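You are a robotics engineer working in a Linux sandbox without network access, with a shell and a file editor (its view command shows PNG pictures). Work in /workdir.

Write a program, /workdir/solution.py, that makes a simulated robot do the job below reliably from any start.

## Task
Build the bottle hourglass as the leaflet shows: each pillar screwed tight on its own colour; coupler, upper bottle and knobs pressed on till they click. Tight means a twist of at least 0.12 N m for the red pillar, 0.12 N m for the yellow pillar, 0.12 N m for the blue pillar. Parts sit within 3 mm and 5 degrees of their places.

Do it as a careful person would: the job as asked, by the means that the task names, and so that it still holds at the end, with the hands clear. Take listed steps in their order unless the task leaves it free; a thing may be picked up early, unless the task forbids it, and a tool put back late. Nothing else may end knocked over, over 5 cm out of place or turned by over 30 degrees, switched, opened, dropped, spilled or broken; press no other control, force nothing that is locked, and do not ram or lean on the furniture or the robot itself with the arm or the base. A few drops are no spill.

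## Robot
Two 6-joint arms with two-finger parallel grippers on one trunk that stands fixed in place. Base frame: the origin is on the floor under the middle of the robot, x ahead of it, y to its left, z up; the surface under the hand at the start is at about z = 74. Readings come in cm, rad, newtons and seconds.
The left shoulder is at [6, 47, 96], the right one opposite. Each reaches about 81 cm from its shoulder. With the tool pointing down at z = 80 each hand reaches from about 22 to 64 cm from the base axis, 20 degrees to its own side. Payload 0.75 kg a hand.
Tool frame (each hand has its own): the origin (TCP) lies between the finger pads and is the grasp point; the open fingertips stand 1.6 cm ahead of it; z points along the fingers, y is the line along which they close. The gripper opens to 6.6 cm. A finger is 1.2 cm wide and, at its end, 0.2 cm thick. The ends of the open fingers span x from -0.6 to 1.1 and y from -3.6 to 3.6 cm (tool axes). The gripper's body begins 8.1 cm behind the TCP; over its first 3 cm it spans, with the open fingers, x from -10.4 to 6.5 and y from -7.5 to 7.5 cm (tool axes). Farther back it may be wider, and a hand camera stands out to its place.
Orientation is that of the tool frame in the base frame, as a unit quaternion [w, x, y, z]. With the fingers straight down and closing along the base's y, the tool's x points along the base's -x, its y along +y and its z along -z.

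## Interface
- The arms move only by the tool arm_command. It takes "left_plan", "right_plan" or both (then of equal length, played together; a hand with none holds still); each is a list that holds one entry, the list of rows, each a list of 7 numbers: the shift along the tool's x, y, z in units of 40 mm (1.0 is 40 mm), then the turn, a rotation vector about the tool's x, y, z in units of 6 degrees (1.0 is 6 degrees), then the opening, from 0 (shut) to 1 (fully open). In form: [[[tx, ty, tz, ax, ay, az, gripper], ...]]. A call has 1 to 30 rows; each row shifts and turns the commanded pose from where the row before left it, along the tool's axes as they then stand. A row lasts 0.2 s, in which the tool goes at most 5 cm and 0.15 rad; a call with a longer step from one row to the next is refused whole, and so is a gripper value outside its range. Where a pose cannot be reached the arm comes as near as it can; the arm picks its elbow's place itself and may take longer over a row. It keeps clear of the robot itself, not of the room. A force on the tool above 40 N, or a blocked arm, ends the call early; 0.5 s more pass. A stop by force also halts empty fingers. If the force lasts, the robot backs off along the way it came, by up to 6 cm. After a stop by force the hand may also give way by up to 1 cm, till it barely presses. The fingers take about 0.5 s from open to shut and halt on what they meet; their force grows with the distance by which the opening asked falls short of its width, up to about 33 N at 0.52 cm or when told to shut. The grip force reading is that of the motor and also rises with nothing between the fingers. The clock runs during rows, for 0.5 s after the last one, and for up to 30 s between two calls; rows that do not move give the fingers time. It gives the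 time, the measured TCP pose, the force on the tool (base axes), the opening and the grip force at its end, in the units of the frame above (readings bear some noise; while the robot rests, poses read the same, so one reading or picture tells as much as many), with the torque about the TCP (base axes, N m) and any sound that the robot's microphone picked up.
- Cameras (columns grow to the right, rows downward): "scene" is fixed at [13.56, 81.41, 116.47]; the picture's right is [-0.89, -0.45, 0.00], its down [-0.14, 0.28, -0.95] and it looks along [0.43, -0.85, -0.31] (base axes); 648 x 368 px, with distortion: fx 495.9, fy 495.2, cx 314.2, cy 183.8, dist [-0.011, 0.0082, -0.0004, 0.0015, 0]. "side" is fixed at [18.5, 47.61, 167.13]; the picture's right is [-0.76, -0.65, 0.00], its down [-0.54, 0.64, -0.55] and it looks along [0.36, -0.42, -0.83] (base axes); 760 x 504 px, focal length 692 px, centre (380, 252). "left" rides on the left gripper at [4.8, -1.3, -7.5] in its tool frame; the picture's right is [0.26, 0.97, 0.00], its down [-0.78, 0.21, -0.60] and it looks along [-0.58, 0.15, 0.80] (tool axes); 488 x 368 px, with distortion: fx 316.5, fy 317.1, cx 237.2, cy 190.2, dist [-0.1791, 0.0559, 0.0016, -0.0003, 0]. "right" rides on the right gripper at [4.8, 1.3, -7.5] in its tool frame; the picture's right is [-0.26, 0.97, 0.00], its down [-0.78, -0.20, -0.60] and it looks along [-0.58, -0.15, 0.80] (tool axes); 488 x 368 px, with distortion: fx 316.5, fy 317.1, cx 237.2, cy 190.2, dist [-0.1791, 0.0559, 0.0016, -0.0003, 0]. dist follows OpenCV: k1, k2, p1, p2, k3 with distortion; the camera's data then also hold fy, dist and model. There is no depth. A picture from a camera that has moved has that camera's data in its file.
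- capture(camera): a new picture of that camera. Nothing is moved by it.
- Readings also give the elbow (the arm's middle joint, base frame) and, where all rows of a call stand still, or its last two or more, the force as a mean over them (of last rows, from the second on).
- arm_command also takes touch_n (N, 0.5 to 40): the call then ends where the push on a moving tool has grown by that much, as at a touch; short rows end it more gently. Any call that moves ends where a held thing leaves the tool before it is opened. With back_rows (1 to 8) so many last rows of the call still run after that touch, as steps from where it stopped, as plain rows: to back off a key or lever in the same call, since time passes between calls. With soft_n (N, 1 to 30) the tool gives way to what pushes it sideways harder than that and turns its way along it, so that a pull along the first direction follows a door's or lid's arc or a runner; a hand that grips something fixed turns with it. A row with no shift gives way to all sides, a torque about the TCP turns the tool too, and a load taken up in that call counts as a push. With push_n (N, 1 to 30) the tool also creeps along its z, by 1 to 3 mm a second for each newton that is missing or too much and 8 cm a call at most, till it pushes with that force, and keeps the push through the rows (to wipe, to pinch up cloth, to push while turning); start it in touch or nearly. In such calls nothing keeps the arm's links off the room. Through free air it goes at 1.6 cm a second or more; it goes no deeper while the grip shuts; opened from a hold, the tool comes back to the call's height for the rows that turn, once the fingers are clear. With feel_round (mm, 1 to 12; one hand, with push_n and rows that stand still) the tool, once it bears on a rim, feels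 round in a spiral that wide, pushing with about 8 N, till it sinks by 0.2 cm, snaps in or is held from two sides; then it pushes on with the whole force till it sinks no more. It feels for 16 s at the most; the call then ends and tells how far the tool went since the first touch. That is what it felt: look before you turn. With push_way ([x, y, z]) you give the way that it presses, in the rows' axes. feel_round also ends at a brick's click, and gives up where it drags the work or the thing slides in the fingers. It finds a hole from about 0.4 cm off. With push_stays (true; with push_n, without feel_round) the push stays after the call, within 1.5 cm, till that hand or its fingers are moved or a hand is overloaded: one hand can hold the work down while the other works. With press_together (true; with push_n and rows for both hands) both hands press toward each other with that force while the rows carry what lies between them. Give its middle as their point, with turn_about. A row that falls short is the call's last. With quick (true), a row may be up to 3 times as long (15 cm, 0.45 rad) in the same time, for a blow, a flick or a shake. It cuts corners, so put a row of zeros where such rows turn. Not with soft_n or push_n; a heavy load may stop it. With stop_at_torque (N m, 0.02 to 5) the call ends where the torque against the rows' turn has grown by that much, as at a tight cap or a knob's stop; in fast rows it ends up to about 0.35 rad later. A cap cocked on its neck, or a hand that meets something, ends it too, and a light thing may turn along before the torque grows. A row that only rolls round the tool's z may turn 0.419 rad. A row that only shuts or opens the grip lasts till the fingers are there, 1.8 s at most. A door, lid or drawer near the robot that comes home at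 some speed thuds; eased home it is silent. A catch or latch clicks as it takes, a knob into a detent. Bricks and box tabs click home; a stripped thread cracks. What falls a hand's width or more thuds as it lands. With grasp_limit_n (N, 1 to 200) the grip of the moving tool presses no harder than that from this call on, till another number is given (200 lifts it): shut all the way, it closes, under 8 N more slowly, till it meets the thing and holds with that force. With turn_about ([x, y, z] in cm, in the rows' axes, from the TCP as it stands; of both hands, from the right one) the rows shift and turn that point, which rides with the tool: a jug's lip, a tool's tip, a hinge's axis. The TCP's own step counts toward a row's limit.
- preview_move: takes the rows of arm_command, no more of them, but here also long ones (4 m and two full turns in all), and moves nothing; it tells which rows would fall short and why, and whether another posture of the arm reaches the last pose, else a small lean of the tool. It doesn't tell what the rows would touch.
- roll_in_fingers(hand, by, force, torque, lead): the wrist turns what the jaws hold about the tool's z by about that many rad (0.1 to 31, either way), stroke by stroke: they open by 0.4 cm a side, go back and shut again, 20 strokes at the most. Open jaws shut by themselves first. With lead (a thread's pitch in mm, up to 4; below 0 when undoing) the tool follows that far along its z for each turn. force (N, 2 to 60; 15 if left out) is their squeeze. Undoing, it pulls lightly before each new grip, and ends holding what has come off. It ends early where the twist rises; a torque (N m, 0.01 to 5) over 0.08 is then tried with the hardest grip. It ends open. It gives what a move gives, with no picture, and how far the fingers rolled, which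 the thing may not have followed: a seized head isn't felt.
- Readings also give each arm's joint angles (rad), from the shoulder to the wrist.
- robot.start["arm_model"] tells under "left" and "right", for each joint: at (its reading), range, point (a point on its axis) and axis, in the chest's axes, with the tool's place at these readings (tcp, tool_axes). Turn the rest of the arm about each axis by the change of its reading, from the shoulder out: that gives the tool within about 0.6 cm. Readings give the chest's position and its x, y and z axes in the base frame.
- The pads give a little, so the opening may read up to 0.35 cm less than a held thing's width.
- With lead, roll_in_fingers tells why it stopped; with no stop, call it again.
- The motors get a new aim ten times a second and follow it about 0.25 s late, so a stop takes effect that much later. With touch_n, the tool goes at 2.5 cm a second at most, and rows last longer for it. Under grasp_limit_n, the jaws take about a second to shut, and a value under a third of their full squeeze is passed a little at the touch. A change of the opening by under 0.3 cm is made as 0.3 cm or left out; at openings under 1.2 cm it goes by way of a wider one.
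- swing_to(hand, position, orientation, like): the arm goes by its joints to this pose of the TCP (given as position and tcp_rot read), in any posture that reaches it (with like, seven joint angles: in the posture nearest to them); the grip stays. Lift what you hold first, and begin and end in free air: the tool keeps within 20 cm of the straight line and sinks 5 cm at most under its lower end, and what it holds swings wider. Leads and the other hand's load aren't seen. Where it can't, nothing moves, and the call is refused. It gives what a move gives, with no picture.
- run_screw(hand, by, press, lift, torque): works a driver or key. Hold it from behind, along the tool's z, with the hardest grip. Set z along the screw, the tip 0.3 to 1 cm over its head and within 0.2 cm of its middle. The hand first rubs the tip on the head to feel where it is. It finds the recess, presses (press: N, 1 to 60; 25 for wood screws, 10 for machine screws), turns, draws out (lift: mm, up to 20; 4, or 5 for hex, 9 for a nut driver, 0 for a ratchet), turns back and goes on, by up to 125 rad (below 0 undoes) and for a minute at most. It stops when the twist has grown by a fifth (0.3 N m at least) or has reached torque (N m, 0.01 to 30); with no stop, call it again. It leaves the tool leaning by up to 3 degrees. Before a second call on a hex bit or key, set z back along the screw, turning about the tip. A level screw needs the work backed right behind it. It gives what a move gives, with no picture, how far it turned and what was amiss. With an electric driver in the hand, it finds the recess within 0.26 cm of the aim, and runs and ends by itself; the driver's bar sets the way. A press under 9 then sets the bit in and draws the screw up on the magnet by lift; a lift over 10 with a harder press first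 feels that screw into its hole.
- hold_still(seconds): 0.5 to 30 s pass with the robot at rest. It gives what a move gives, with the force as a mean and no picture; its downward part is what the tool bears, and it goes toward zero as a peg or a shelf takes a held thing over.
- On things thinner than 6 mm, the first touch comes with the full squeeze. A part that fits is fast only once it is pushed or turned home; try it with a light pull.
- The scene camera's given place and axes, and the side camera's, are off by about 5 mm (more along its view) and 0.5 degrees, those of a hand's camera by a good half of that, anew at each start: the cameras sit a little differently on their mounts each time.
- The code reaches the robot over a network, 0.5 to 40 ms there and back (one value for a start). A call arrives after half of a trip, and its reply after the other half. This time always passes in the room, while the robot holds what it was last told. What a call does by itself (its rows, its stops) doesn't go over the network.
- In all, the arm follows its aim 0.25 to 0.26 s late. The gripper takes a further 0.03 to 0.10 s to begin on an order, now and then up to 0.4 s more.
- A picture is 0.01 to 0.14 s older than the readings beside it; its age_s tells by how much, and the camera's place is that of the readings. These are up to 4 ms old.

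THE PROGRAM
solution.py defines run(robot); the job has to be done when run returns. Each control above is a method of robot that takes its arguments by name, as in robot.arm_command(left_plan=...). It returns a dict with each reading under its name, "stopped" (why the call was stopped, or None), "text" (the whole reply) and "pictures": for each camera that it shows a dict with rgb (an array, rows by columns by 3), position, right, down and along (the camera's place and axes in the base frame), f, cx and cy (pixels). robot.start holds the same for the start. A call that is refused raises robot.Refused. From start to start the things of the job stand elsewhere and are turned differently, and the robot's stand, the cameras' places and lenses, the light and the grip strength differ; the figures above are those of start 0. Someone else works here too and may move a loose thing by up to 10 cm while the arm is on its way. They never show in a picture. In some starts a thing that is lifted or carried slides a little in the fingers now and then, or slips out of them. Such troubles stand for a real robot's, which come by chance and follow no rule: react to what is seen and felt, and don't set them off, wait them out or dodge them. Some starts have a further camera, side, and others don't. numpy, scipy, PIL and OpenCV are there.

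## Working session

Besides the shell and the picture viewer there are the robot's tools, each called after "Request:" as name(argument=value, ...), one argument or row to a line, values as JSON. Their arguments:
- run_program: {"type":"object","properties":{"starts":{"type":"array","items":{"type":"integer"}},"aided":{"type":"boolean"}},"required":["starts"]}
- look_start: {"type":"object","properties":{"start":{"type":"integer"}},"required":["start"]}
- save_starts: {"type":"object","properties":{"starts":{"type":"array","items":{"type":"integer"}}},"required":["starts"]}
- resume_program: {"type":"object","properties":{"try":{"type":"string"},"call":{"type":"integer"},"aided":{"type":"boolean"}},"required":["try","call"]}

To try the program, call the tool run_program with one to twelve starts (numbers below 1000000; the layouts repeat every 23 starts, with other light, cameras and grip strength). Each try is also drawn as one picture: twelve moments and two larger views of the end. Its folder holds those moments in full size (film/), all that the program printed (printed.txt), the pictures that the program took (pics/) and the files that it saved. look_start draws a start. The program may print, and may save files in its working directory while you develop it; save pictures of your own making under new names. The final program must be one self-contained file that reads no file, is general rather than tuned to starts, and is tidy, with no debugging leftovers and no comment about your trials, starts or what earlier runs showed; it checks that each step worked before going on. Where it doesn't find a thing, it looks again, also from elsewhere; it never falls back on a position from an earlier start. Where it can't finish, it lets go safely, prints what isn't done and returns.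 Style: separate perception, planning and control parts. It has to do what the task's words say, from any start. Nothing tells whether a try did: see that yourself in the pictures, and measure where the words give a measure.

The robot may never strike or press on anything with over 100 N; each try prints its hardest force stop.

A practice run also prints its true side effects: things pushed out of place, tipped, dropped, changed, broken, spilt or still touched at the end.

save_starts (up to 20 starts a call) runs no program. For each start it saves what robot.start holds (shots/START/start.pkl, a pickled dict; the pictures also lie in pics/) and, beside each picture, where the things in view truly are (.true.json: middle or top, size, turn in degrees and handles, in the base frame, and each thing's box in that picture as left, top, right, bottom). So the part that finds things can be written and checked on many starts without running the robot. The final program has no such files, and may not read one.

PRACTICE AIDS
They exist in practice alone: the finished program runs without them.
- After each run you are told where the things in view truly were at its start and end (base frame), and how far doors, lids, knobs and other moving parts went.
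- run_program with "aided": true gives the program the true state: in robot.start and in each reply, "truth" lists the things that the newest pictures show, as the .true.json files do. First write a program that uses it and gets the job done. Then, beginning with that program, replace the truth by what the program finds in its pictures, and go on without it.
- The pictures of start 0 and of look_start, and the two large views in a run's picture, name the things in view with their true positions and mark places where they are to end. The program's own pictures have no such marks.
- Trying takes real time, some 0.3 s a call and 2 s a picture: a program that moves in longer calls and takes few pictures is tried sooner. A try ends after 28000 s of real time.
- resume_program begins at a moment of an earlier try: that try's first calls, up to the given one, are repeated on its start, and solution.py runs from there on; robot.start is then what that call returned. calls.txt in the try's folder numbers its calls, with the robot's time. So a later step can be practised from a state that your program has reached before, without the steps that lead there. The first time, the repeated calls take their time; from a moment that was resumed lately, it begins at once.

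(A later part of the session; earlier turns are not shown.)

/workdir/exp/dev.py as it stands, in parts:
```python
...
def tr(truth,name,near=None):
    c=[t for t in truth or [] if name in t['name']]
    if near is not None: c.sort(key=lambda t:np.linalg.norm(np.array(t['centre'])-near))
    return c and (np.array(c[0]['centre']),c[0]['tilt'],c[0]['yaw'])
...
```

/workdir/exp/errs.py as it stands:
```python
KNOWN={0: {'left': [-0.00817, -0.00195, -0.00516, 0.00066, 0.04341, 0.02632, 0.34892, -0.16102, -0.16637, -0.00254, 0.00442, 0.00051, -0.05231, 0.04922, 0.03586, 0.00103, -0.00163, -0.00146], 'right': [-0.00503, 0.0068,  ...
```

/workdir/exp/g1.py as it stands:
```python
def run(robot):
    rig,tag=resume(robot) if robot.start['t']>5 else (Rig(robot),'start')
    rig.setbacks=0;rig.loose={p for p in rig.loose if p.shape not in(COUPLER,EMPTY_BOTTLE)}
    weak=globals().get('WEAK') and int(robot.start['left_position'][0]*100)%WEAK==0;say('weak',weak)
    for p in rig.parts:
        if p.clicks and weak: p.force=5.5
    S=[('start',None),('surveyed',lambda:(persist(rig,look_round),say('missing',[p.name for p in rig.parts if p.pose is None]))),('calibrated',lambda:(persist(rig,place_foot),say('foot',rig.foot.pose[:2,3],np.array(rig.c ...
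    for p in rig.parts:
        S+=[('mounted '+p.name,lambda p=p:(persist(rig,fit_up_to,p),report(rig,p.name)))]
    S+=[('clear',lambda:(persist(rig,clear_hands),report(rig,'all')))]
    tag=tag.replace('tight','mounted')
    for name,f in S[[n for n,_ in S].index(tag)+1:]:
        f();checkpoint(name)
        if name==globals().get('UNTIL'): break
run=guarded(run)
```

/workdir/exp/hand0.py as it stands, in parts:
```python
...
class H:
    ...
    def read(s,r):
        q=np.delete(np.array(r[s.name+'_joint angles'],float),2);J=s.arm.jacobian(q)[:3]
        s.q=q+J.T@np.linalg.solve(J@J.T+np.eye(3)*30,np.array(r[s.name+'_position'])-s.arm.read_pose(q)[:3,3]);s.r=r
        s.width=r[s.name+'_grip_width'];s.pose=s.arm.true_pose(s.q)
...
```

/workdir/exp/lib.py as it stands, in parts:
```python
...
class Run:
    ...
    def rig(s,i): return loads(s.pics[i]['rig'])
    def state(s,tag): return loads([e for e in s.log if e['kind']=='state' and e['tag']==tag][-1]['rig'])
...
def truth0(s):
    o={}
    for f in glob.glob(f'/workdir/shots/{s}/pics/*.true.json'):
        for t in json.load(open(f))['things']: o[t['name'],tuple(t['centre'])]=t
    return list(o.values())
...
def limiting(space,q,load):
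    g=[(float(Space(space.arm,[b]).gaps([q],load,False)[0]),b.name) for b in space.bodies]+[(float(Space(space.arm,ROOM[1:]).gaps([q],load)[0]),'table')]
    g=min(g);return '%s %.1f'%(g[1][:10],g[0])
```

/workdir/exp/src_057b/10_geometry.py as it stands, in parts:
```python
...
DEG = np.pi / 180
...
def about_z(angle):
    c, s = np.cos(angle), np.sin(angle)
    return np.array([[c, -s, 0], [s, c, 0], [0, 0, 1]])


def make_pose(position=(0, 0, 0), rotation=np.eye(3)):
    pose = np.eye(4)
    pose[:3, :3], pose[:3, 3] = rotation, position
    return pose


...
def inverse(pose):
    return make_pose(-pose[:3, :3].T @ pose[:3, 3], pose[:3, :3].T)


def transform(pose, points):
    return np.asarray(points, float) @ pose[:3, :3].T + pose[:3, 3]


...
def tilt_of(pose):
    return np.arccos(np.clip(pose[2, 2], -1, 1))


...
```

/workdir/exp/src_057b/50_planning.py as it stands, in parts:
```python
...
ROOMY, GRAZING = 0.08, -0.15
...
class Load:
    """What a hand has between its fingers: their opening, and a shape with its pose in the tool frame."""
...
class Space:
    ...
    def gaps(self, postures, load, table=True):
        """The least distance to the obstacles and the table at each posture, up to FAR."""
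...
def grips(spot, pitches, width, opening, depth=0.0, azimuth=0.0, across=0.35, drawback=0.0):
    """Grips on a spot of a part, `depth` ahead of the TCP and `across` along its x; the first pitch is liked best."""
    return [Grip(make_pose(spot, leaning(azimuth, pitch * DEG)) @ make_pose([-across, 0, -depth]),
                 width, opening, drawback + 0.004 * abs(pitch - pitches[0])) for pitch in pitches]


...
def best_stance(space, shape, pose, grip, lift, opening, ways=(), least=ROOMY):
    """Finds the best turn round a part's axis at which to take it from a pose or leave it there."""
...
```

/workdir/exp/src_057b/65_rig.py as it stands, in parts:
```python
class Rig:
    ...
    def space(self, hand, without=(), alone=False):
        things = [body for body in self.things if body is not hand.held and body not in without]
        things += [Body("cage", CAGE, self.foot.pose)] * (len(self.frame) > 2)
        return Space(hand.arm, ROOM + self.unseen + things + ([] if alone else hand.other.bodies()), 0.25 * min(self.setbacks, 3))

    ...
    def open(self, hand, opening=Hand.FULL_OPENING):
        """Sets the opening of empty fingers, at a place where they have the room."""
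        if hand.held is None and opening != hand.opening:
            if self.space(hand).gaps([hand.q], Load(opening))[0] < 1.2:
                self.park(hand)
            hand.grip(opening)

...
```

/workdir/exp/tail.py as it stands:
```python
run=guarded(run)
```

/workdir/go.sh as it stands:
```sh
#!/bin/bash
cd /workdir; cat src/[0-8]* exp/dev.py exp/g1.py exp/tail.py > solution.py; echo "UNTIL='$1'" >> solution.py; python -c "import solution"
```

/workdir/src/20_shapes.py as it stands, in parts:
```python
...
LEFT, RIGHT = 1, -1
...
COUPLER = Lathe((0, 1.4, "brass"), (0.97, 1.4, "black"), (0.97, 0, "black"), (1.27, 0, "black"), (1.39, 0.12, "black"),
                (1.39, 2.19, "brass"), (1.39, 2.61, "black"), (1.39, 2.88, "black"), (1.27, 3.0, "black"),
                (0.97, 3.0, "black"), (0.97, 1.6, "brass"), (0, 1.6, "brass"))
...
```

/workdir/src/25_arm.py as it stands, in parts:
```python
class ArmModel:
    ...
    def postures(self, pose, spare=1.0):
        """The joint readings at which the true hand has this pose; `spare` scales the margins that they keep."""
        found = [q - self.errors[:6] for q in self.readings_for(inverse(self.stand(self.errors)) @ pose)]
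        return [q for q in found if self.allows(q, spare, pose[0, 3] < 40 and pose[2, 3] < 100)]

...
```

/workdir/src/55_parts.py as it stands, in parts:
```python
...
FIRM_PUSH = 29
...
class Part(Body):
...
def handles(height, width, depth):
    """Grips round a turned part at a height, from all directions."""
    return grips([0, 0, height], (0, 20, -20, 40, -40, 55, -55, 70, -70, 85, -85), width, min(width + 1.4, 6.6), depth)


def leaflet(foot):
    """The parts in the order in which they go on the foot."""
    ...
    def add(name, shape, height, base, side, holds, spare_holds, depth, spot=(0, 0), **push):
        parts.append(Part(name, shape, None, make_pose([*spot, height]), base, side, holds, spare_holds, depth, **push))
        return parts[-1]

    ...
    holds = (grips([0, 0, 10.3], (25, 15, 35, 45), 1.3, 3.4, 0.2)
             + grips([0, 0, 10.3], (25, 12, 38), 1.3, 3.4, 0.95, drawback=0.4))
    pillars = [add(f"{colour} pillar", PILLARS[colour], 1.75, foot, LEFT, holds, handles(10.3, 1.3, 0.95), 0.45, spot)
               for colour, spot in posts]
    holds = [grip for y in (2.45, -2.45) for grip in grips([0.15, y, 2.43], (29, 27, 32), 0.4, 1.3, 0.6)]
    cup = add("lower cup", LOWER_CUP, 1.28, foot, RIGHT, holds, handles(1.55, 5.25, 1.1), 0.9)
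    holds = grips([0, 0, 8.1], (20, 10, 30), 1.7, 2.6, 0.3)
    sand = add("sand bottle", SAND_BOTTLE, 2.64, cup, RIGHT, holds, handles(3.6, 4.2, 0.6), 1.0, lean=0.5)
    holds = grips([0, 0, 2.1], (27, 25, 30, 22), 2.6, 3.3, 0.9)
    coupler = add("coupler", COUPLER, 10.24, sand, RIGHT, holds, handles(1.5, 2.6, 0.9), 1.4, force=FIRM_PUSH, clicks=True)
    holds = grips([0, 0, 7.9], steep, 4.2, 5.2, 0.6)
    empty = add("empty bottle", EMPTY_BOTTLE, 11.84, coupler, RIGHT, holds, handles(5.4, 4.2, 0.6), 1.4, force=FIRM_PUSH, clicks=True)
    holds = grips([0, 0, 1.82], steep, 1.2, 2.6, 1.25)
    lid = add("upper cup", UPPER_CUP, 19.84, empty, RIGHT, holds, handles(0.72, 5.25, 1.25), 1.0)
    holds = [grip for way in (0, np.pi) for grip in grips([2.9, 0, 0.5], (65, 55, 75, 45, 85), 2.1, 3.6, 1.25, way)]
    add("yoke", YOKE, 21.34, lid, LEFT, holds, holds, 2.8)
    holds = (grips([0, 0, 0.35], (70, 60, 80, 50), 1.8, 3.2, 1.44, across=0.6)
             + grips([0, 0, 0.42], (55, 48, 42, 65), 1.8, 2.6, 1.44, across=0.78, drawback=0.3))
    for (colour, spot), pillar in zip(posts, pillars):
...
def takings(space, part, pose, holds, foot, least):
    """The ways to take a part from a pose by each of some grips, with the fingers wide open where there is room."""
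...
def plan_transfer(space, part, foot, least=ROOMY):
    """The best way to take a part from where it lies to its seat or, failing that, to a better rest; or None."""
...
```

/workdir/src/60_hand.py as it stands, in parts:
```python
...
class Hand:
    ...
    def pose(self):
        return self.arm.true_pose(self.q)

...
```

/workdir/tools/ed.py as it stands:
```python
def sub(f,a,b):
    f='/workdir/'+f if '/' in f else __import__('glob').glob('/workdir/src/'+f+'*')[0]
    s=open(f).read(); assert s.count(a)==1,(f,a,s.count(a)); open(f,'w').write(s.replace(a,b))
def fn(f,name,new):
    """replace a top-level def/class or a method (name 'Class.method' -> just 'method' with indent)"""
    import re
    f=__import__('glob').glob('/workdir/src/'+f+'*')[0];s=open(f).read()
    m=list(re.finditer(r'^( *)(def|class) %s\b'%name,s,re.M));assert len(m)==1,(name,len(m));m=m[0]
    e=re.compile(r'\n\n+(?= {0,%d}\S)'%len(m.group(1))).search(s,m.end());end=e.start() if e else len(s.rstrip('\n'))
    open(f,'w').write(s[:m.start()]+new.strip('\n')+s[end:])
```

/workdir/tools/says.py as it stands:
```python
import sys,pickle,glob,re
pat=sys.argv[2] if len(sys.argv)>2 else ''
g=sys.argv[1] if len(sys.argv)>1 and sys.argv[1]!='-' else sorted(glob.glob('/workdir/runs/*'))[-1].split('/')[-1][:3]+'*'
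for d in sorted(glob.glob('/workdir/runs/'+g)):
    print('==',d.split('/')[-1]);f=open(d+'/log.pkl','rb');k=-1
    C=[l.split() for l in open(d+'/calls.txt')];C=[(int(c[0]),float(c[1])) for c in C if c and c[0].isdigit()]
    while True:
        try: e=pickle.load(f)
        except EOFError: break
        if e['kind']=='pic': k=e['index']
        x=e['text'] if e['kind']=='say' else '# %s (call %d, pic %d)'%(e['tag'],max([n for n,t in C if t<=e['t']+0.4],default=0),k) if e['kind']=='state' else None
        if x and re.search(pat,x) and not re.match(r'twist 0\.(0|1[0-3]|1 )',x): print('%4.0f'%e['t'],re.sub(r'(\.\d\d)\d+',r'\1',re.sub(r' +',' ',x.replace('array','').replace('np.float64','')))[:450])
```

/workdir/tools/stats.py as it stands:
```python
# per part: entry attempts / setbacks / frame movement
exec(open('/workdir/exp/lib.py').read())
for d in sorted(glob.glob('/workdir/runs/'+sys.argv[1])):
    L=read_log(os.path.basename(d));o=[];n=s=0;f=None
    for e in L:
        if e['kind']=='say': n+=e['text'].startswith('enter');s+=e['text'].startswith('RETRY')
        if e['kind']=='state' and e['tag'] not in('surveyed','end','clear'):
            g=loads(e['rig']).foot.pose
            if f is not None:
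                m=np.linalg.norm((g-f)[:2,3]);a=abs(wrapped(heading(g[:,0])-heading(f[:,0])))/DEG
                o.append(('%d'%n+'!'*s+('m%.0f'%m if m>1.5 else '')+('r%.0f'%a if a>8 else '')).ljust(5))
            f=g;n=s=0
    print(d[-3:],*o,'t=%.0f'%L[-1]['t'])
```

```bash
cd /workdir && cat > /tmp/e10.py <<'EOF'
exec(open('/workdir/tools/ed.py').read())
sub('55','''    holds = grips([0, 0, 2.1], (27, 25, 30, 22), 2.6, 3.3, 0.9)
''','''    holds = [grip for pitch, height in ((18, 2.3), (20, 2.55), (23, 2.45), (26, 2.3), (30, 2.1))
             for grip in grips([0, 0, height], [pitch], 2.6, 3.3, 1.15, drawback=0.05 * (pitch - 18))]
''')
EOF
python /tmp/e10.py; grep -n housing_points src/*; cat > exp/n15.py <<'EOF'
exec(open('/workdir/exp/lib.py').read())
for d in sorted(glob.glob('/workdir/runs/057*')):
    R=Run(os.path.basename(d));rig=R.state('mounted sand bottle');p=rig.parts[5];sp=rig.space(rig.right,[p],alone=True);T=plan_transfer(sp,p,rig.foot)
    print(R.start,None if T is None else (round(np.arcsin(-T.grip.pose[2,2])/DEG),round(T.stance.merit,2),round(T.merit,2),T.rest is not None),end=' ',flush=True)
EOF
python exp/n15.py; ./go.sh ''
```

```text
src/20_shapes.py:213:        self.housing_points = np.vstack([shape.points for shape in self.housing])
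src/25_arm.py:95:                     or PLATFORM.distance(transform(self.read_pose(q), self.gripper.housing_points)).min() > spare - 0.6))
231 (27, np.float64(0.89), np.float64(0.58), False) 235 (27, np.float64(0.7), np.float64(0.54), False) 236 (27, np.float64(0.94), np.float64(0.61), False) 237 (27, np.float64(0.89), np.float64(0.58), False) 246 (22, np.float64(0.61), np.float64(0.63), False) 247 None 248 (27, np.float64(0.44), np.float64(0.33), False) 250 (70, np.float64(0.72), np.float64(0.13), True) 252 (27, np.float64(0.64), np.float64(0.42), False) 
```

```bash
cd /workdir && sed -i 's/p=rig.parts\[5\];/p=rig.parts[5];p.grips=leaflet(rig.foot)[5].grips;/; s/round(T.stance.merit,2),round(T.merit,2)/"%.2f %.2f"%(T.stance.merit,T.merit)/' exp/n15.py; python exp/n15.py; python - <<'EOF'
exec(open('/workdir/exp/lib.py').read())
R=Run('057_start247');rig=R.state('mounted sand bottle');p=rig.parts[5];print('\n',p.middle,tilt_of(p.pose),tr(truth0(247%23),'coupler'))
EOF
```

```text
231 (20, '0.30 0.67', False) 235 (23, '0.38 0.37', False) 236 (20, '0.33 0.69', False) 237 (20, '0.27 0.66', False) 246 (18, '0.88 0.96', False) 247 None 248 (23, '0.17 0.16', False) 250 (23, '-0.02 0.07', False) 252 (23, '0.33 0.24', False) 
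 [ 66.57 -25.85  76.1 ] 0.004424016792664067 (array([ 66.2, -26.4,  76.1]), 0, 39.0)
```

```bash
cd /workdir && python tools/says.py 057_start247 'took' | sed -n 7,9p; cat > exp/n16.py <<'EOF'
exec(open('/workdir/exp/lib.py').read())
R=Run('057_start247');rig=R.state('mounted sand bottle');p=rig.parts[5];p.grips=leaflet(rig.foot)[5].grips;sp=rig.space(rig.right,[p],alone=True)
fl=[b for b in rig.trays if b.name=='tray floor'][1];print(transform(inverse(fl.pose),p.middle),[(b.name,transform(inverse(fl.pose),b.middle).round(1)) for b in rig.parts[6:8]])
for least in (ROOMY,GRAZING):
    print(least,[(round(np.arcsin(-t.grip.pose[2,2])/DEG),'%.2f'%t.stance.merit,round(t.opening,1)) for t in takings(sp,p,p.pose,p.grips+p.handles,rig.foot,least)])
g=p.grips[3]
for a in np.arange(0,360,15):
    for q in sp.arm.postures(p.pose@make_pose(rotation=about_z(a*DEG))@g.pose):
        if abs(q[3])<2.4: print(a,limiting(sp,q,Load(3.3)),end=' | ')
EOF
python exp/n16.py
```

```text
 740 took coupler 2.64 2.6 70 0.25
 774 took coupler 2.67 2.6 27 0.29
 851 took empty bottle 4.22 4.2 60 0.99
[ 9.77 -1.72  2.17] [('empty bottle', array([ 1.4, -5.6,  5.2])), ('upper cup', array([-9.7, -7.2,  1.8]))]
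0.08 []
-0.15 [(70, '0.03', 4.5)]
0 empty bott -2.2 | 0 empty bott -2.2 | 15 empty bott -1.6 | 30 empty bott -2.0 | 45 empty bott -2.3 | 45 empty bott -2.3 | 60 empty bott -1.8 | 60 empty bott -1.8 | 330 empty bott -0.7 | 330 empty bott -0.7 | 345 empty bott -1.8 | 345 empty bott -1.8 | 
```

```bash
cd /workdir && cat > exp/n16.py <<'EOF'
exec(open('/workdir/exp/lib.py').read())
R=Run('057_start247');rig=R.state('mounted sand bottle');p=rig.parts[5];sp=rig.space(rig.right,[p],alone=True)
for z in(1.5,2.2):
  for pitch in (40,48,55,62,70,78):
    g=grips([0,0,z],[pitch],2.6,4.0,0.9)[0];o=[]
    for a in np.arange(0,360,7.5):
        for q in sp.arm.postures(p.pose@make_pose(rotation=about_z(a*DEG))@g.pose):
            if abs(q[3])<2.4: o.append((sp.gaps([q],Load(4.0))[0],a,q))
    if o:
        b=max(o,key=lambda x:x[0]);st=best_stance(sp,p.shape,p.pose,g,2.0,4.0,(),GRAZING);print(z,pitch,b[1],limiting(sp,b[2],Load(4.0)),st and '%.2f'%st.merit,end=' | ')
  print()
EOF
python exp/n16.py
```

```text
1.5 40 52.5 empty bott -1.5 None | 1.5 48 322.5 empty bott -1.0 None | 1.5 55 352.5 empty bott -0.6 None | 1.5 62 60.0 empty bott -0.1 -0.13 | 1.5 70 0.0 leaflet 0.0 0.03 | 
2.2 40 322.5 empty bott -0.8 None | 2.2 48 322.5 empty bott -0.6 None | 2.2 55 322.5 empty bott -0.6 None | 2.2 62 352.5 empty bott 0.3 0.24 | 2.2 70 60.0 empty bott 0.5 0.21 | 
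```

```bash
cd /workdir && cat > /tmp/e11.py <<'EOF'
exec(open('/workdir/tools/ed.py').read())
sub('55','''    coupler = add("coupler", COUPLER, 10.24, sand, RIGHT, holds, handles(1.5, 2.6, 0.9), 1.4, force=FIRM_PUSH, clicks=True)
''','''    coupler = add("coupler", COUPLER, 10.24, sand, RIGHT, holds, handles(1.5, 2.6, 0.9) + handles(2.2, 2.6, 0.9), 1.4,
                  force=FIRM_PUSH, clicks=True)
''')
sub('55','(0, 20, -20, 40, -40, 55, -55, 70, -70, 85, -85)','(0, 20, -20, 40, -40, 52, -52, 62, -62, 72, -72, 85, -85)')
EOF
python /tmp/e11.py; ./go.sh ''; cp -r src exp/src_058
```

```text
(no output)
```

Request:
run_program(
  starts=[465,466,476,471,473,474,460,462,464,472],
)

```text
start 465: the program ran to its end; ended at 1351 s after 987 calls; force stops 0; side effects: none; picture: runs/058_start465/film.png
truly, at the start (base frame, cm): hourglass foot middle [45.7, -2.1, 75.1], turned 94.0 degrees; brass collar middle [58.0, 28.1, 75.0], turned -54.0 degrees; brass collar middle [60.1, 15.6, 75.0], turned 41.0 degrees; brass collar middle [44.0, 38.0, 74.4], turned -11.0 degrees; three-armed yoke middle [51.6, 18.5, 76.0], turned 90.0 degrees; cork cup middle [41.2, -31.1, 75.7], turned -101.0 degrees; cork cup middle [45.3, -38.6, 75.7], turned -80.0 degrees; sand-filled mini bottle middle [61.1, -25.9, 79.1], turned -133.0 degrees; red pillar middle [65.0, 24.0, 86.0], turned -90.0 degrees; ball knob middle [34.0, 28.1, 75.1], turned 90.0 degrees; yellow pillar middle [65.0, 16.0, 86.0], turned -90.0 degrees; ball knob middle [43.2, 17.5, 75.7], turned -19.0 degrees; blue pillar middle [65.0, 32.0, 86.0], turned -90.0 degrees; ball knob middle [61.3, 34.9, 75.7], turned -171.0 degrees; neck coupler middle [53.1, -28.6, 76.1], turned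 125.0 degrees; empty mini bottle middle [53.1, -36.8, 79.1], turned -120.0 degrees
truly, at the end (base frame, cm): hourglass foot middle [32.4, 4.6, 75.1], turned 103.0 degrees; brass collar middle [27.0, 3.3, 96.7], turned -100.0 degrees; brass collar middle [36.3, 0.4, 96.7], turned 16.0 degrees; brass collar middle [34.1, 9.9, 96.7], turned 17.0 degrees; three-armed yoke middle [31.1, 4.3, 95.8], turned 103.0 degrees; cork cup middle [32.4, 4.5, 76.4], turned -8.0 degrees; cork cup middle [32.4, 4.5, 94.9], turned 166.0 degrees; sand-filled mini bottle middle [32.4, 4.5, 81.1], turned -52.0 degrees; red pillar middle [27.0, 3.3, 86.8], turned -133.0 degrees; ball knob middle [34.1, 9.9, 98.3], turned 39.0 degrees; yellow pillar middle [36.3, 0.5, 86.8], turned -151.0 degrees; ball knob middle [36.3, 0.5, 98.3], turned 118.0 degrees; blue pillar middle [34.1, 9.9, 86.8], turned -127.0 degrees; ball knob middle [27.0, 3.3, 98.3], turned -135.0 degrees; neck coupler middle [32.4, 4.5, 85.7], turned 174.0 degrees; empty mini bottle middle [32.4, 4.5, 90.3], turned -17.0 degrees

start 466: the program ran to its end; ended at 1458 s after 1069 calls; force stops 0; side effects: none; picture: runs/058_start466/film.png
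truly, at the start (base frame, cm): hourglass foot middle [56.6, 0.8, 75.1], turned 178.0 degrees; brass collar middle [39.2, 22.2, 74.4], turned -79.0 degrees; brass collar middle [42.8, 26.0, 75.0], turned 93.0 degrees; brass collar middle [55.4, 28.9, 75.0], turned 73.0 degrees; three-armed yoke middle [51.6, 18.5, 76.0], turned 90.0 degrees; cork cup middle [61.5, -21.3, 75.7], turned 178.0 degrees; cork cup middle [41.5, -30.1, 75.7], turned -111.0 degrees; sand-filled mini bottle middle [52.7, -21.9, 79.1], turned 32.0 degrees; red pillar middle [65.0, 24.0, 86.0], turned -90.0 degrees; ball knob middle [42.7, 17.7, 75.7], turned -86.0 degrees; yellow pillar middle [65.0, 16.0, 86.0], turned -90.0 degrees; ball knob middle [60.0, 17.0, 75.7], turned -48.0 degrees; blue pillar middle [65.0, 32.0, 86.0], turned -90.0 degrees; ball knob middle [59.7, 34.3, 75.7], turned -167.0 degrees; neck coupler middle [49.3, -34.0, 76.1], turned -23.0 degrees; empty mini bottle middle [58.0, -36.5, 79.1], turned -111.0 degrees
truly, at the end (base frame, cm): hourglass foot middle [31.2, 4.3, 75.1], turned 167.0 degrees; brass collar middle [27.1, 8.2, 96.7], turned 82.0 degrees; brass collar middle [36.5, 6.0, 96.7], turned -128.0 degrees; brass collar middle [29.9, -1.1, 96.7], turned 32.0 degrees; three-armed yoke middle [30.9, 3.0, 95.8], turned 167.0 degrees; cork cup middle [31.2, 4.3, 76.4], turned -70.0 degrees; cork cup middle [31.2, 4.3, 94.9], turned 124.0 degrees; sand-filled mini bottle middle [31.2, 4.3, 81.1], turned 18.0 degrees; red pillar middle [29.9, -1.1, 86.8], turned -135.0 degrees; ball knob middle [29.9, -1.1, 98.3], turned 29.0 degrees; yellow pillar middle [36.5, 6.0, 86.8], turned -121.0 degrees; ball knob middle [36.5, 6.0, 98.3], turned -67.0 degrees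; blue pillar middle [27.1, 8.2, 86.8], turned -126.0 degrees; ball knob middle [27.1, 8.2, 98.3], turned 41.0 degrees; neck coupler middle [31.2, 4.3, 85.7], turned 27.0 degrees; empty mini bottle middle [31.2, 4.4, 90.3], turned -56.0 degrees

start 476: the program ran to its end; ended at 1301 s after 975 calls; force stops 6, the hardest at 73 N; side effects: hourglass collar0 is still touched; hourglass knob2 is still touched; hourglass yoke is still touched; picture: runs/058_start476/film.png
truly, at the start (base frame, cm): hourglass foot middle [55.8, -0.8, 75.1], turned 77.0 degrees; brass collar middle [54.0, 30.1, 75.0], turned -138.0 degrees; brass collar middle [51.0, 38.4, 74.4], turned 0.0 degrees; brass collar middle [60.8, 25.4, 75.0], turned -86.0 degrees; three-armed yoke middle [51.0, 18.0, 76.0], turned 90.0 degrees; cork cup middle [56.3, -17.3, 75.7], turned -121.0 degrees; cork cup middle [45.7, -33.5, 75.7], turned -93.0 degrees; sand-filled mini bottle middle [64.1, -20.5, 79.1], turned -93.0 degrees; red pillar middle [64.4, 23.5, 86.0], turned -90.0 degrees; ball knob middle [63.4, 42.8, 75.1], turned 138.0 degrees; yellow pillar middle [64.4, 15.5, 86.0], turned -90.0 degrees; ball knob middle [59.4, 20.3, 75.7], turned 79.0 degrees; blue pillar middle [64.4, 31.5, 86.0], turned -90.0 degrees; ball knob middle [58.2, 35.0, 75.7], turned 75.0 degrees; neck coupler middle [36.5, -16.6, 75.4], turned 94.0 degrees; empty mini bottle middle [61.4, -30.3, 79.1], turned -84.0 degrees
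truly, at the end (base frame, cm): hourglass foot middle [32.2, 19.6, 75.1], turned 97.0 degrees; brass collar middle [35.7, 15.1, 97.1], turned -113.0 degrees; brass collar middle [26.7, 18.8, 96.7], turned -151.0 degrees; brass collar middle [34.4, 24.7, 96.7], turned -102.0 degrees; three-armed yoke middle [30.9, 19.4, 95.8], turned 97.0 degrees; cork cup middle [32.2, 19.6, 76.5], turned -74.0 degrees; cork cup middle [32.3, 19.6, 95.0], turned -32.0 degrees; sand-filled mini bottle middle [32.2, 19.6, 81.1], turned -41.0 degrees; red pillar middle [26.7, 18.9, 86.8], turned -123.0 degrees; ball knob middle [63.4, 42.8, 75.1], turned 138.0 degrees; yellow pillar middle [35.6, 15.2, 86.8], turned -162.0 degrees; ball knob middle [26.7, 18.9, 98.3], turned 76.0 degrees; blue pillar middle [34.4, 24.8, 86.8], turned -120.0 degrees; ball knob middle [35.7, 15.3, 98.6], turned -125.0 degrees; neck coupler middle [32.2, 19.6, 85.7], turned -98.0 degrees; empty mini bottle middle [32.2, 19.6, 90.3], turned 21.0 degrees
Setback: the red pillar does not go onto its seat
Setback: the right arm was stopped (right hand): the force on the tool passed its limit at 73 N (the readings are from after the stop) (hand on the other arm); the commanded pose is now the measured one
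Setback: the foot is not to be seen
Setback: the foot is not to be seen
Setback: the left arm was stopped (left hand): the force on the tool passed its limit at 55 N (the readings are from after the stop); the commanded pose is now the measured one
Setback: the left arm was stopped (left hand): the force on the tool passed its limit at 52 N (the readings are from after the stop); the commanded pose is now the measured one
Setback: the left arm was stopped (left hand): the force on the tool passed its limit at 40 N (the readings are from after the stop); the commanded pose is now the measured one
Setback: the left arm was stopped (left hand): the force on the tool passed its limit at 52 N (the readings are from after the stop); the commanded pose is now the measured one
Setback: the left arm was stopped (left hand): the force on the tool passed its limit at 54 N (the readings are from after the stop); the commanded pose is now the measured one

start 471: the program ran to its end; ended at 1537 s after 1162 calls; force stops 0; side effects: none; picture: runs/058_start471/film.png
truly, at the start (base frame, cm): hourglass foot middle [46.8, -1.9, 75.1], turned -64.0 degrees; brass collar middle [39.2, 20.1, 74.4], turned -108.0 degrees; brass collar middle [67.9, 27.6, 75.0], turned 15.0 degrees; brass collar middle [47.2, 34.7, 75.0], turned -15.0 degrees; three-armed yoke middle [51.6, 18.5, 76.0], turned 90.0 degrees; cork cup middle [45.7, -17.4, 75.7], turned 67.0 degrees; cork cup middle [40.8, -35.2, 75.7], turned -98.0 degrees; sand-filled mini bottle middle [58.2, -22.2, 79.1], turned 28.0 degrees; red pillar middle [65.0, 24.0, 86.0], turned -90.0 degrees; ball knob middle [54.1, 29.1, 75.7], turned -122.0 degrees; yellow pillar middle [65.0, 16.0, 86.0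], turned -90.0 degrees; ball knob middle [62.6, 19.5, 75.7], turned -8.0 degrees; blue pillar middle [65.0, 32.0, 86.0], turned -90.0 degrees; ball knob middle [39.8, 38.4, 75.1], turned 64.0 degrees; neck coupler middle [53.4, -31.4, 76.1], turned 131.0 degrees; empty mini bottle middle [60.7, -30.7, 79.1], turned 53.0 degrees
truly, at the end (base frame, cm): hourglass foot middle [32.5, 4.8, 75.1], turned -46.0 degrees; brass collar middle [36.5, 8.6, 96.7], turned 34.0 degrees; brass collar middle [33.8, -0.7, 96.7], turned -18.0 degrees; brass collar middle [27.1, 6.3, 96.7], turned -177.0 degrees; three-armed yoke middle [31.2, 5.2, 95.8], turned 74.0 degrees; cork cup middle [32.5, 4.8, 76.4], turned 63.0 degrees; cork cup middle [32.5, 4.8, 94.9], turned 147.0 degrees; sand-filled mini bottle middle [32.4, 4.8, 81.1], turned 52.0 degrees; red pillar middle [36.5, 8.6, 86.8], turned -152.0 degrees; ball knob middle [33.9, -0.7, 98.3], turned 179.0 degrees; yellow pillar middle [27.1, 6.3, 86.8], turned -132.0 degrees; ball knob middle [27.1, 6.3, 98.3], turned -78.0 degrees; blue pillar middle [33.9, -0.7, 86.8], turned -52.0 degrees; ball knob middle [36.5, 8.6, 98.3], turned -172.0 degrees; neck coupler middle [32.4, 4.8, 85.7], turned 168.0 degrees; empty mini bottle middle [32.4, 4.8, 90.3], turned 133.0 degrees
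Setback: the red pillar does not go onto its seat
Setback: the lower cup cannot be seated as it is held
Setback: the lower cup cannot be seated as it is held
Setback: the lower cup cannot be seated as it is held

start 473: the program ran to its end; ended at 1411 s after 1041 calls; force stops 0; side effects: none; picture: runs/058_start473/film.png
truly, at the start (base frame, cm): hourglass foot middle [49.4, -5.4, 75.1], turned -82.0 degrees; brass collar middle [58.2, 28.3, 75.0], turned 98.0 degrees; brass collar middle [50.9, 33.4, 74.4], turned 106.0 degrees; brass collar middle [52.4, 25.8, 75.0], turned -80.0 degrees; three-armed yoke middle [51.6, 13.5, 76.0], turned 90.0 degrees; cork cup middle [46.4, -21.7, 75.7], turned -119.0 degrees; cork cup middle [44.2, -40.3, 75.7], turned -81.0 degrees; sand-filled mini bottle middle [60.3, -22.7, 79.1], turned -43.0 degrees; red pillar middle [65.0, 19.0, 86.0], turned -90.0 degrees; ball knob middle [39.1, 29.1, 75.1], turned 56.0 degrees; yellow pillar middle [65.0, 11.0, 86.0], turned -90.0 degrees; ball knob middle [61.6, 15.2, 75.7], turned 59.0 degrees; blue pillar middle [65.0, 27.0, 86.0], turned -90.0 degrees; ball knob middle [42.4, 15.1, 75.7], turned -12.0 degrees; neck coupler middle [51.6, -35.7, 76.1], turned 105.0 degrees; empty mini bottle middle [60.8, -32.0, 79.1], turned 174.0 degrees
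truly, at the end (base frame, cm): hourglass foot middle [30.6, 3.2, 75.1], turned -74.0 degrees; brass collar middle [26.6, 7.1, 96.7], turned 45.0 degrees; brass collar middle [36.0, 4.7, 96.7], turned -46.0 degrees; brass collar middle [29.2, -2.2, 96.7], turned -132.0 degrees; three-armed yoke middle [29.6, 4.1, 95.8], turned 46.0 degrees; cork cup middle [30.6, 3.2, 76.4], turned -71.0 degrees; cork cup middle [30.6, 3.2, 94.9], turned -171.0 degrees; sand-filled mini bottle middle [30.5, 3.1, 81.1], turned -50.0 degrees; red pillar middle [36.0, 4.7, 86.8], turned -123.0 degrees; ball knob middle [26.6, 7.1, 98.3], turned -175.0 degrees; yellow pillar middle [26.6, 7.1, 86.8], turned -128.0 degrees; ball knob middle [29.2, -2.2, 98.3], turned 15.0 degrees; blue pillar middle [29.2, -2.2, 86.8], turned -85.0 degrees; ball knob middle [36.0, 4.7, 98.3], turned -76.0 degrees; neck coupler middle [30.5, 3.1, 85.7], turned 113.0 degrees; empty mini bottle middle [30.6, 3.1, 90.3], turned -140.0 degrees
Setback: the lower cup cannot be seated as it is held

start 474: the program ran to its end; ended at 1407 s after 1053 calls; force stops 0; side effects: none; picture: runs/058_start474/film.png
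truly, at the start (base frame, cm): hourglass foot middle [48.6, -2.7, 75.1], turned -78.0 degrees; brass collar middle [49.8, 37.2, 74.4], turned -31.0 degrees; brass collar middle [50.0, 30.5, 75.0], turned -157.0 degrees; brass collar middle [58.7, 32.0, 75.0], turned -144.0 degrees; three-armed yoke middle [51.5, 17.5, 76.0], turned 92.0 degrees; cork cup middle [50.2, -37.8, 75.7], turned -14.0 degrees; cork cup middle [41.9, -34.9, 75.7], turned -96.0 degrees; sand-filled mini bottle middle [56.7, -21.3, 79.1], turned -28.0 degrees; red pillar middle [64.7, 23.5, 86.0], turned -88.0 degrees; ball knob middle [59.8, 21.9, 75.7], turned 73.0 degrees; yellow pillar middle [65.0, 15.5, 86.0], turned -88.0 degrees; ball knob middle [42.5, 39.2, 75.0], turned 11.0 degrees; blue pillar middle [64.4, 31.5, 86.0], turned -88.0 degrees; ball knob middle [58.1, 27.8, 75.7], turned 123.0 degrees; neck coupler middle [63.4, -28.3, 76.1], turned -3.0 degrees; empty mini bottle middle [49.2, -19.9, 79.1], turned 133.0 degrees
truly, at the end (base frame, cm): hourglass foot middle [31.5, 4.0, 75.1], turned -70.0 degrees; brass collar middle [30.5, -1.5, 96.7], turned 155.0 degrees; brass collar middle [27.2, 7.6, 96.7], turned 18.0 degrees; brass collar middle [36.7, 6.0, 96.7], turned 176.0 degrees; three-armed yoke middle [31.2, 2.7, 95.8], turned 170.0 degrees; cork cup middle [31.4, 4.0, 76.4], turned 65.0 degrees; cork cup middle [31.5, 4.0, 94.9], turned -45.0 degrees; sand-filled mini bottle middle [31.4, 3.9, 81.1], turned -69.0 degrees; red pillar middle [36.7, 5.9, 86.8], turned -124.0 degrees; ball knob middle [30.5, -1.5, 98.3], turned 30.0 degrees; yellow pillar middle [27.2, 7.6, 86.8], turned -121.0 degrees; ball knob middle [27.2, 7.6, 98.3], turned 154.0 degrees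; blue pillar middle [30.5, -1.5, 86.8], turned -69.0 degrees; ball knob middle [36.7, 5.9, 98.3], turned 98.0 degrees; neck coupler middle [31.4, 4.0, 85.7], turned 4.0 degrees; empty mini bottle middle [31.4, 4.0, 90.3], turned 176.0 degrees

start 460: the program ran to its end; ended at 1319 s after 990 calls; force stops 0; side effects: none; picture: runs/058_start460/film.png
truly, at the start (base frame, cm): hourglass foot middle [48.5, -2.0, 75.1], turned -175.0 degrees; brass collar middle [55.7, 34.2, 75.0], turned -33.0 degrees; brass collar middle [52.1, 29.6, 75.0], turned 156.0 degrees; brass collar middle [59.3, 28.3, 75.0], turned 40.0 degrees; three-armed yoke middle [51.6, 18.5, 76.0], turned 90.0 degrees; cork cup middle [56.2, -39.0, 75.7], turned 158.0 degrees; cork cup middle [44.2, -34.7, 75.7], turned -88.0 degrees; sand-filled mini bottle middle [58.0, -21.0, 79.1], turned -74.0 degrees; red pillar middle [65.0, 24.0, 86.0], turned -90.0 degrees; ball knob middle [60.5, 20.6, 75.7], turned -84.0 degrees; yellow pillar middle [65.0, 16.0, 86.0], turned -90.0 degrees; ball knob middle [39.0, 24.1, 75.1], turned 58.0 degrees; blue pillar middle [65.0, 32.0, 86.0], turned -90.0 degrees; ball knob middle [64.8, 38.4, 75.1], turned -118.0 degrees; neck coupler middle [64.7, -35.6, 76.1], turned -172.0 degrees; empty mini bottle middle [60.6, -29.7, 79.1], turned -83.0 degrees
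truly, at the end (base frame, cm): hourglass foot middle [32.2, 4.3, 75.1], turned -162.0 degrees; brass collar middle [33.9, -1.1, 96.7], turned 160.0 degrees; brass collar middle [26.7, 5.5, 96.7], turned 103.0 degrees; brass collar middle [35.9, 8.4, 96.7], turned 15.0 degrees; three-armed yoke middle [32.6, 3.0, 95.8], turned -162.0 degrees; cork cup middle [32.2, 4.2, 76.4], turned -160.0 degrees; cork cup middle [32.2, 4.3, 94.9], turned 157.0 degrees; sand-filled mini bottle middle [32.2, 4.2, 81.1], turned -45.0 degrees; red pillar middle [33.9, -1.1, 86.8], turned -124.0 degrees; ball knob middle [35.9, 8.4, 98.3], turned -114.0 degrees; yellow pillar middle [35.9, 8.4, 86.8], turned -105.0 degrees; ball knob middle [33.9, -1.1, 98.3], turned -173.0 degrees; blue pillar middle [26.7, 5.5, 86.8], turned -140.0 degrees; ball knob middle [26.7, 5.5, 98.3], turned -138.0 degrees; neck coupler middle [32.2, 4.2, 85.7], turned -176.0 degrees; empty mini bottle middle [32.2, 4.2, 90.3], turned 0.0 degrees

start 462: the program ran to its end; ended at 1439 s after 1097 calls; force stops 0; side effects: none; picture: runs/058_start462/film.png
truly, at the start (base frame, cm): hourglass foot middle [47.1, -6.5, 75.1], turned -82.0 degrees; brass collar middle [41.6, 19.2, 75.0], turned -43.0 degrees; brass collar middle [53.3, 33.5, 74.4], turned -164.0 degrees; brass collar middle [47.0, 23.6, 75.0], turned 109.0 degrees; three-armed yoke middle [51.3, 11.9, 76.0], turned 92.0 degrees; cork cup middle [45.2, -31.2, 75.7], turned 29.0 degrees; cork cup middle [40.6, -39.1, 75.7], turned -95.0 degrees; sand-filled mini bottle middle [56.5, -33.7, 79.1], turned -22.0 degrees; red pillar middle [64.5, 17.8, 86.0], turned -88.0 degrees; ball knob middle [56.6, 21.8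, 75.7], turned 175.0 degrees; yellow pillar middle [64.8, 9.8, 86.0], turned -88.0 degrees; ball knob middle [61.0, 9.2, 75.7], turned 68.0 degrees; blue pillar middle [64.3, 25.8, 86.0], turned -88.0 degrees; ball knob middle [54.8, 26.7, 75.7], turned 47.0 degrees; neck coupler middle [53.4, -27.4, 76.1], turned -70.0 degrees; empty mini bottle middle [49.8, -41.4, 79.1], turned -41.0 degrees
truly, at the end (base frame, cm): hourglass foot middle [29.3, 4.1, 75.1], turned -62.0 degrees; brass collar middle [34.3, 6.7, 96.7], turned -94.0 degrees; brass collar middle [24.6, 7.1, 96.7], turned 149.0 degrees; brass collar middle [29.1, -1.4, 96.7], turned 74.0 degrees; three-armed yoke middle [28.2, 4.9, 95.8], turned 58.0 degrees; cork cup middle [29.3, 4.1, 76.4], turned 112.0 degrees; cork cup middle [29.4, 4.1, 94.9], turned 105.0 degrees; sand-filled mini bottle middle [29.3, 4.1, 81.1], turned 21.0 degrees; red pillar middle [34.3, 6.7, 86.8], turned -112.0 degrees; ball knob middle [24.6, 7.1, 98.3], turned 149.0 degrees; yellow pillar middle [24.6, 7.1, 86.8], turned -137.0 degrees; ball knob middle [34.3, 6.7, 98.3], turned 55.0 degrees; blue pillar middle [29.1, -1.4, 86.8], turned -55.0 degrees; ball knob middle [29.1, -1.4, 98.3], turned 45.0 degrees; neck coupler middle [29.3, 4.1, 85.7], turned 78.0 degrees; empty mini bottle middle [29.3, 4.1, 90.3], turned 130.0 degrees
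Setback: the foot is not to be seen

start 464: the program ran to its end; ended at 1216 s after 937 calls; force stops 0; side effects: none; picture: runs/058_start464/film.png
truly, at the start (base frame, cm): hourglass foot middle [48.5, -7.4, 75.1], turned -88.0 degrees; brass collar middle [55.6, 4.7, 74.4], turned -109.0 degrees; brass collar middle [52.1, 22.4, 75.0], turned 84.0 degrees; brass collar middle [56.5, 29.3, 75.0], turned -88.0 degrees; three-armed yoke middle [51.6, 13.5, 76.0], turned 90.0 degrees; cork cup middle [42.4, -29.8, 75.7], turned 14.0 degrees; cork cup middle [45.3, -40.0, 75.7], turned -91.0 degrees; sand-filled mini bottle middle [65.3, -26.2, 79.1], turned 150.0 degrees; red pillar middle [65.0, 19.0, 86.0], turned -90.0 degrees; ball knob middle [42.6, 14.3, 75.7], turned -142.0 degrees; yellow pillar middle [65.0, 11.0, 86.0], turned -90.0 degrees; ball knob middle [61.1, 23.1, 75.7], turned -157.0 degrees; blue pillar middle [65.0, 27.0, 86.0], turned -90.0 degrees; ball knob middle [42.0, 5.0, 75.1], turned 108.0 degrees; neck coupler middle [54.2, -31.8, 76.1], turned -179.0 degrees; empty mini bottle middle [60.2, -34.9, 79.1], turned -175.0 degrees
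truly, at the end (base frame, cm): hourglass foot middle [29.5, 2.8, 75.1], turned -76.0 degrees; brass collar middle [55.6, 4.7, 74.4], turned -109.0 degrees; brass collar middle [25.6, 6.8, 96.7], turned 51.0 degrees; brass collar middle [34.9, 4.3, 96.7], turned 151.0 degrees; three-armed yoke middle [28.5, 3.9, 95.8], turned 44.0 degrees; cork cup middle [29.4, 2.8, 76.4], turned 94.0 degrees; cork cup middle [29.5, 2.9, 95.0], turned -32.0 degrees; sand-filled mini bottle middle [29.4, 2.8, 81.1], turned 163.0 degrees; red pillar middle [34.9, 4.2, 86.8], turned -121.0 degrees; ball knob middle [42.6, 14.3, 75.7], turned -142.0 degrees; yellow pillar middle [25.6, 6.8, 86.8], turned -124.0 degrees; ball knob middle [61.1, 23.1, 75.7], turned -157.0 degrees; blue pillar middle [28.0, -2.6, 86.8], turned -91.0 degrees; ball knob middle [42.0, 5.0, 75.1], turned 108.0 degrees; neck coupler middle [29.4, 2.8, 85.7], turned -121.0 degrees; empty mini bottle middle [29.5, 2.9, 90.3], turned -125.0 degrees
Setback: the blue pillar does not go onto its seat
Setback: the collar on the blue pillar cannot be taken as it lies
Setback: the collar on the blue pillar cannot be taken as it lies
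Setback: the collar on the blue pillar cannot be taken as it lies
Setback: the collar on the blue pillar cannot be taken as it lies
Setback: the collar on the blue pillar cannot be taken as it lies
Setback: the collar on the blue pillar cannot be taken as it lies
Setback: the collar on the blue pillar cannot be taken as it lies
Setback: the collar on the blue pillar cannot be taken as it lies

start 472: the program ran to its end; ended at 1155 s after 885 calls; force stops 0; side effects: none; picture: runs/058_start472/film.png
truly, at the start (base frame, cm): hourglass foot middle [47.5, -0.1, 75.1], turned -93.0 degrees; brass collar middle [46.8, 38.4, 74.4], turned 79.0 degrees; brass collar middle [65.2, 9.9, 74.4], turned 43.0 degrees; brass collar middle [39.3, 24.6, 74.4], turned -112.0 degrees; three-armed yoke middle [51.6, 18.5, 76.0], turned 90.0 degrees; cork cup middle [39.4, -17.6, 75.7], turned 60.0 degrees; cork cup middle [43.3, -32.3, 75.7], turned -93.0 degrees; sand-filled mini bottle middle [54.4, -33.8, 79.1], turned 118.0 degrees; red pillar middle [65.0, 24.0, 86.0], turned -90.0 degrees; ball knob middle [39.1, 29.9, 75.1], turned -22.0 degrees; yellow pillar middle [65.0, 16.0, 86.0], turned -90.0 degrees; ball knob middle [61.0, 25.8, 75.7], turned -88.0 degrees; blue pillar middle [65.0, 32.0, 86.0], turned -90.0 degrees; ball knob middle [67.4, 27.7, 75.7], turned -98.0 degrees; neck coupler middle [40.0, -25.6, 76.1], turned 90.0 degrees; empty mini bottle middle [50.3, -16.9, 79.1], turned 176.0 degrees
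truly, at the end (base frame, cm): hourglass foot middle [32.3, 4.9, 75.1], turned -90.0 degrees; brass collar middle [46.8, 38.4, 74.4], turned 79.0 degrees; brass collar middle [65.1, 9.8, 74.4], turned 45.0 degrees; brass collar middle [39.3, 24.6, 74.4], turned -112.0 degrees; three-armed yoke middle [31.7, 3.7, 95.8], turned 150.0 degrees; cork cup middle [32.3, 4.8, 76.4], turned -160.0 degrees; cork cup middle [32.3, 4.9, 94.9], turned 109.0 degrees; sand-filled mini bottle middle [32.3, 4.8, 81.1], turned -138.0 degrees; red pillar middle [37.9, 4.9, 86.8], turned -114.0 degrees; ball knob middle [39.1, 29.9, 75.1], turned -22.0 degrees; yellow pillar middle [29.5, 9.7, 86.8], turned -120.0 degrees; ball knob middle [61.0, 25.8, 75.7], turned -88.0 degrees; blue pillar middle [29.6, 0.0, 86.8], turned -97.0 degrees; ball knob middle [67.4, 27.7, 75.7], turned -98.0 degrees; neck coupler middle [32.3, 4.8, 85.7], turned 110.0 degrees; empty mini bottle middle [32.3, 4.8, 90.3], turned -148.0 degrees
Setback: the red pillar does not go onto its seat
Setback: the collar on the red pillar cannot be taken as it lies
Setback: the collar on the red pillar cannot be taken as it lies
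Setback: the collar on the red pillar cannot be taken as it lies
Setback: the collar on the red pillar cannot be taken as it lies
Setback: the collar on the red pillar cannot be taken as it lies
Setback: something keeps the fingers from the collar on the red pillar
Setback: something keeps the fingers from the collar on the red pillar
Setback: the collar on the red pillar cannot be taken as it lies
```

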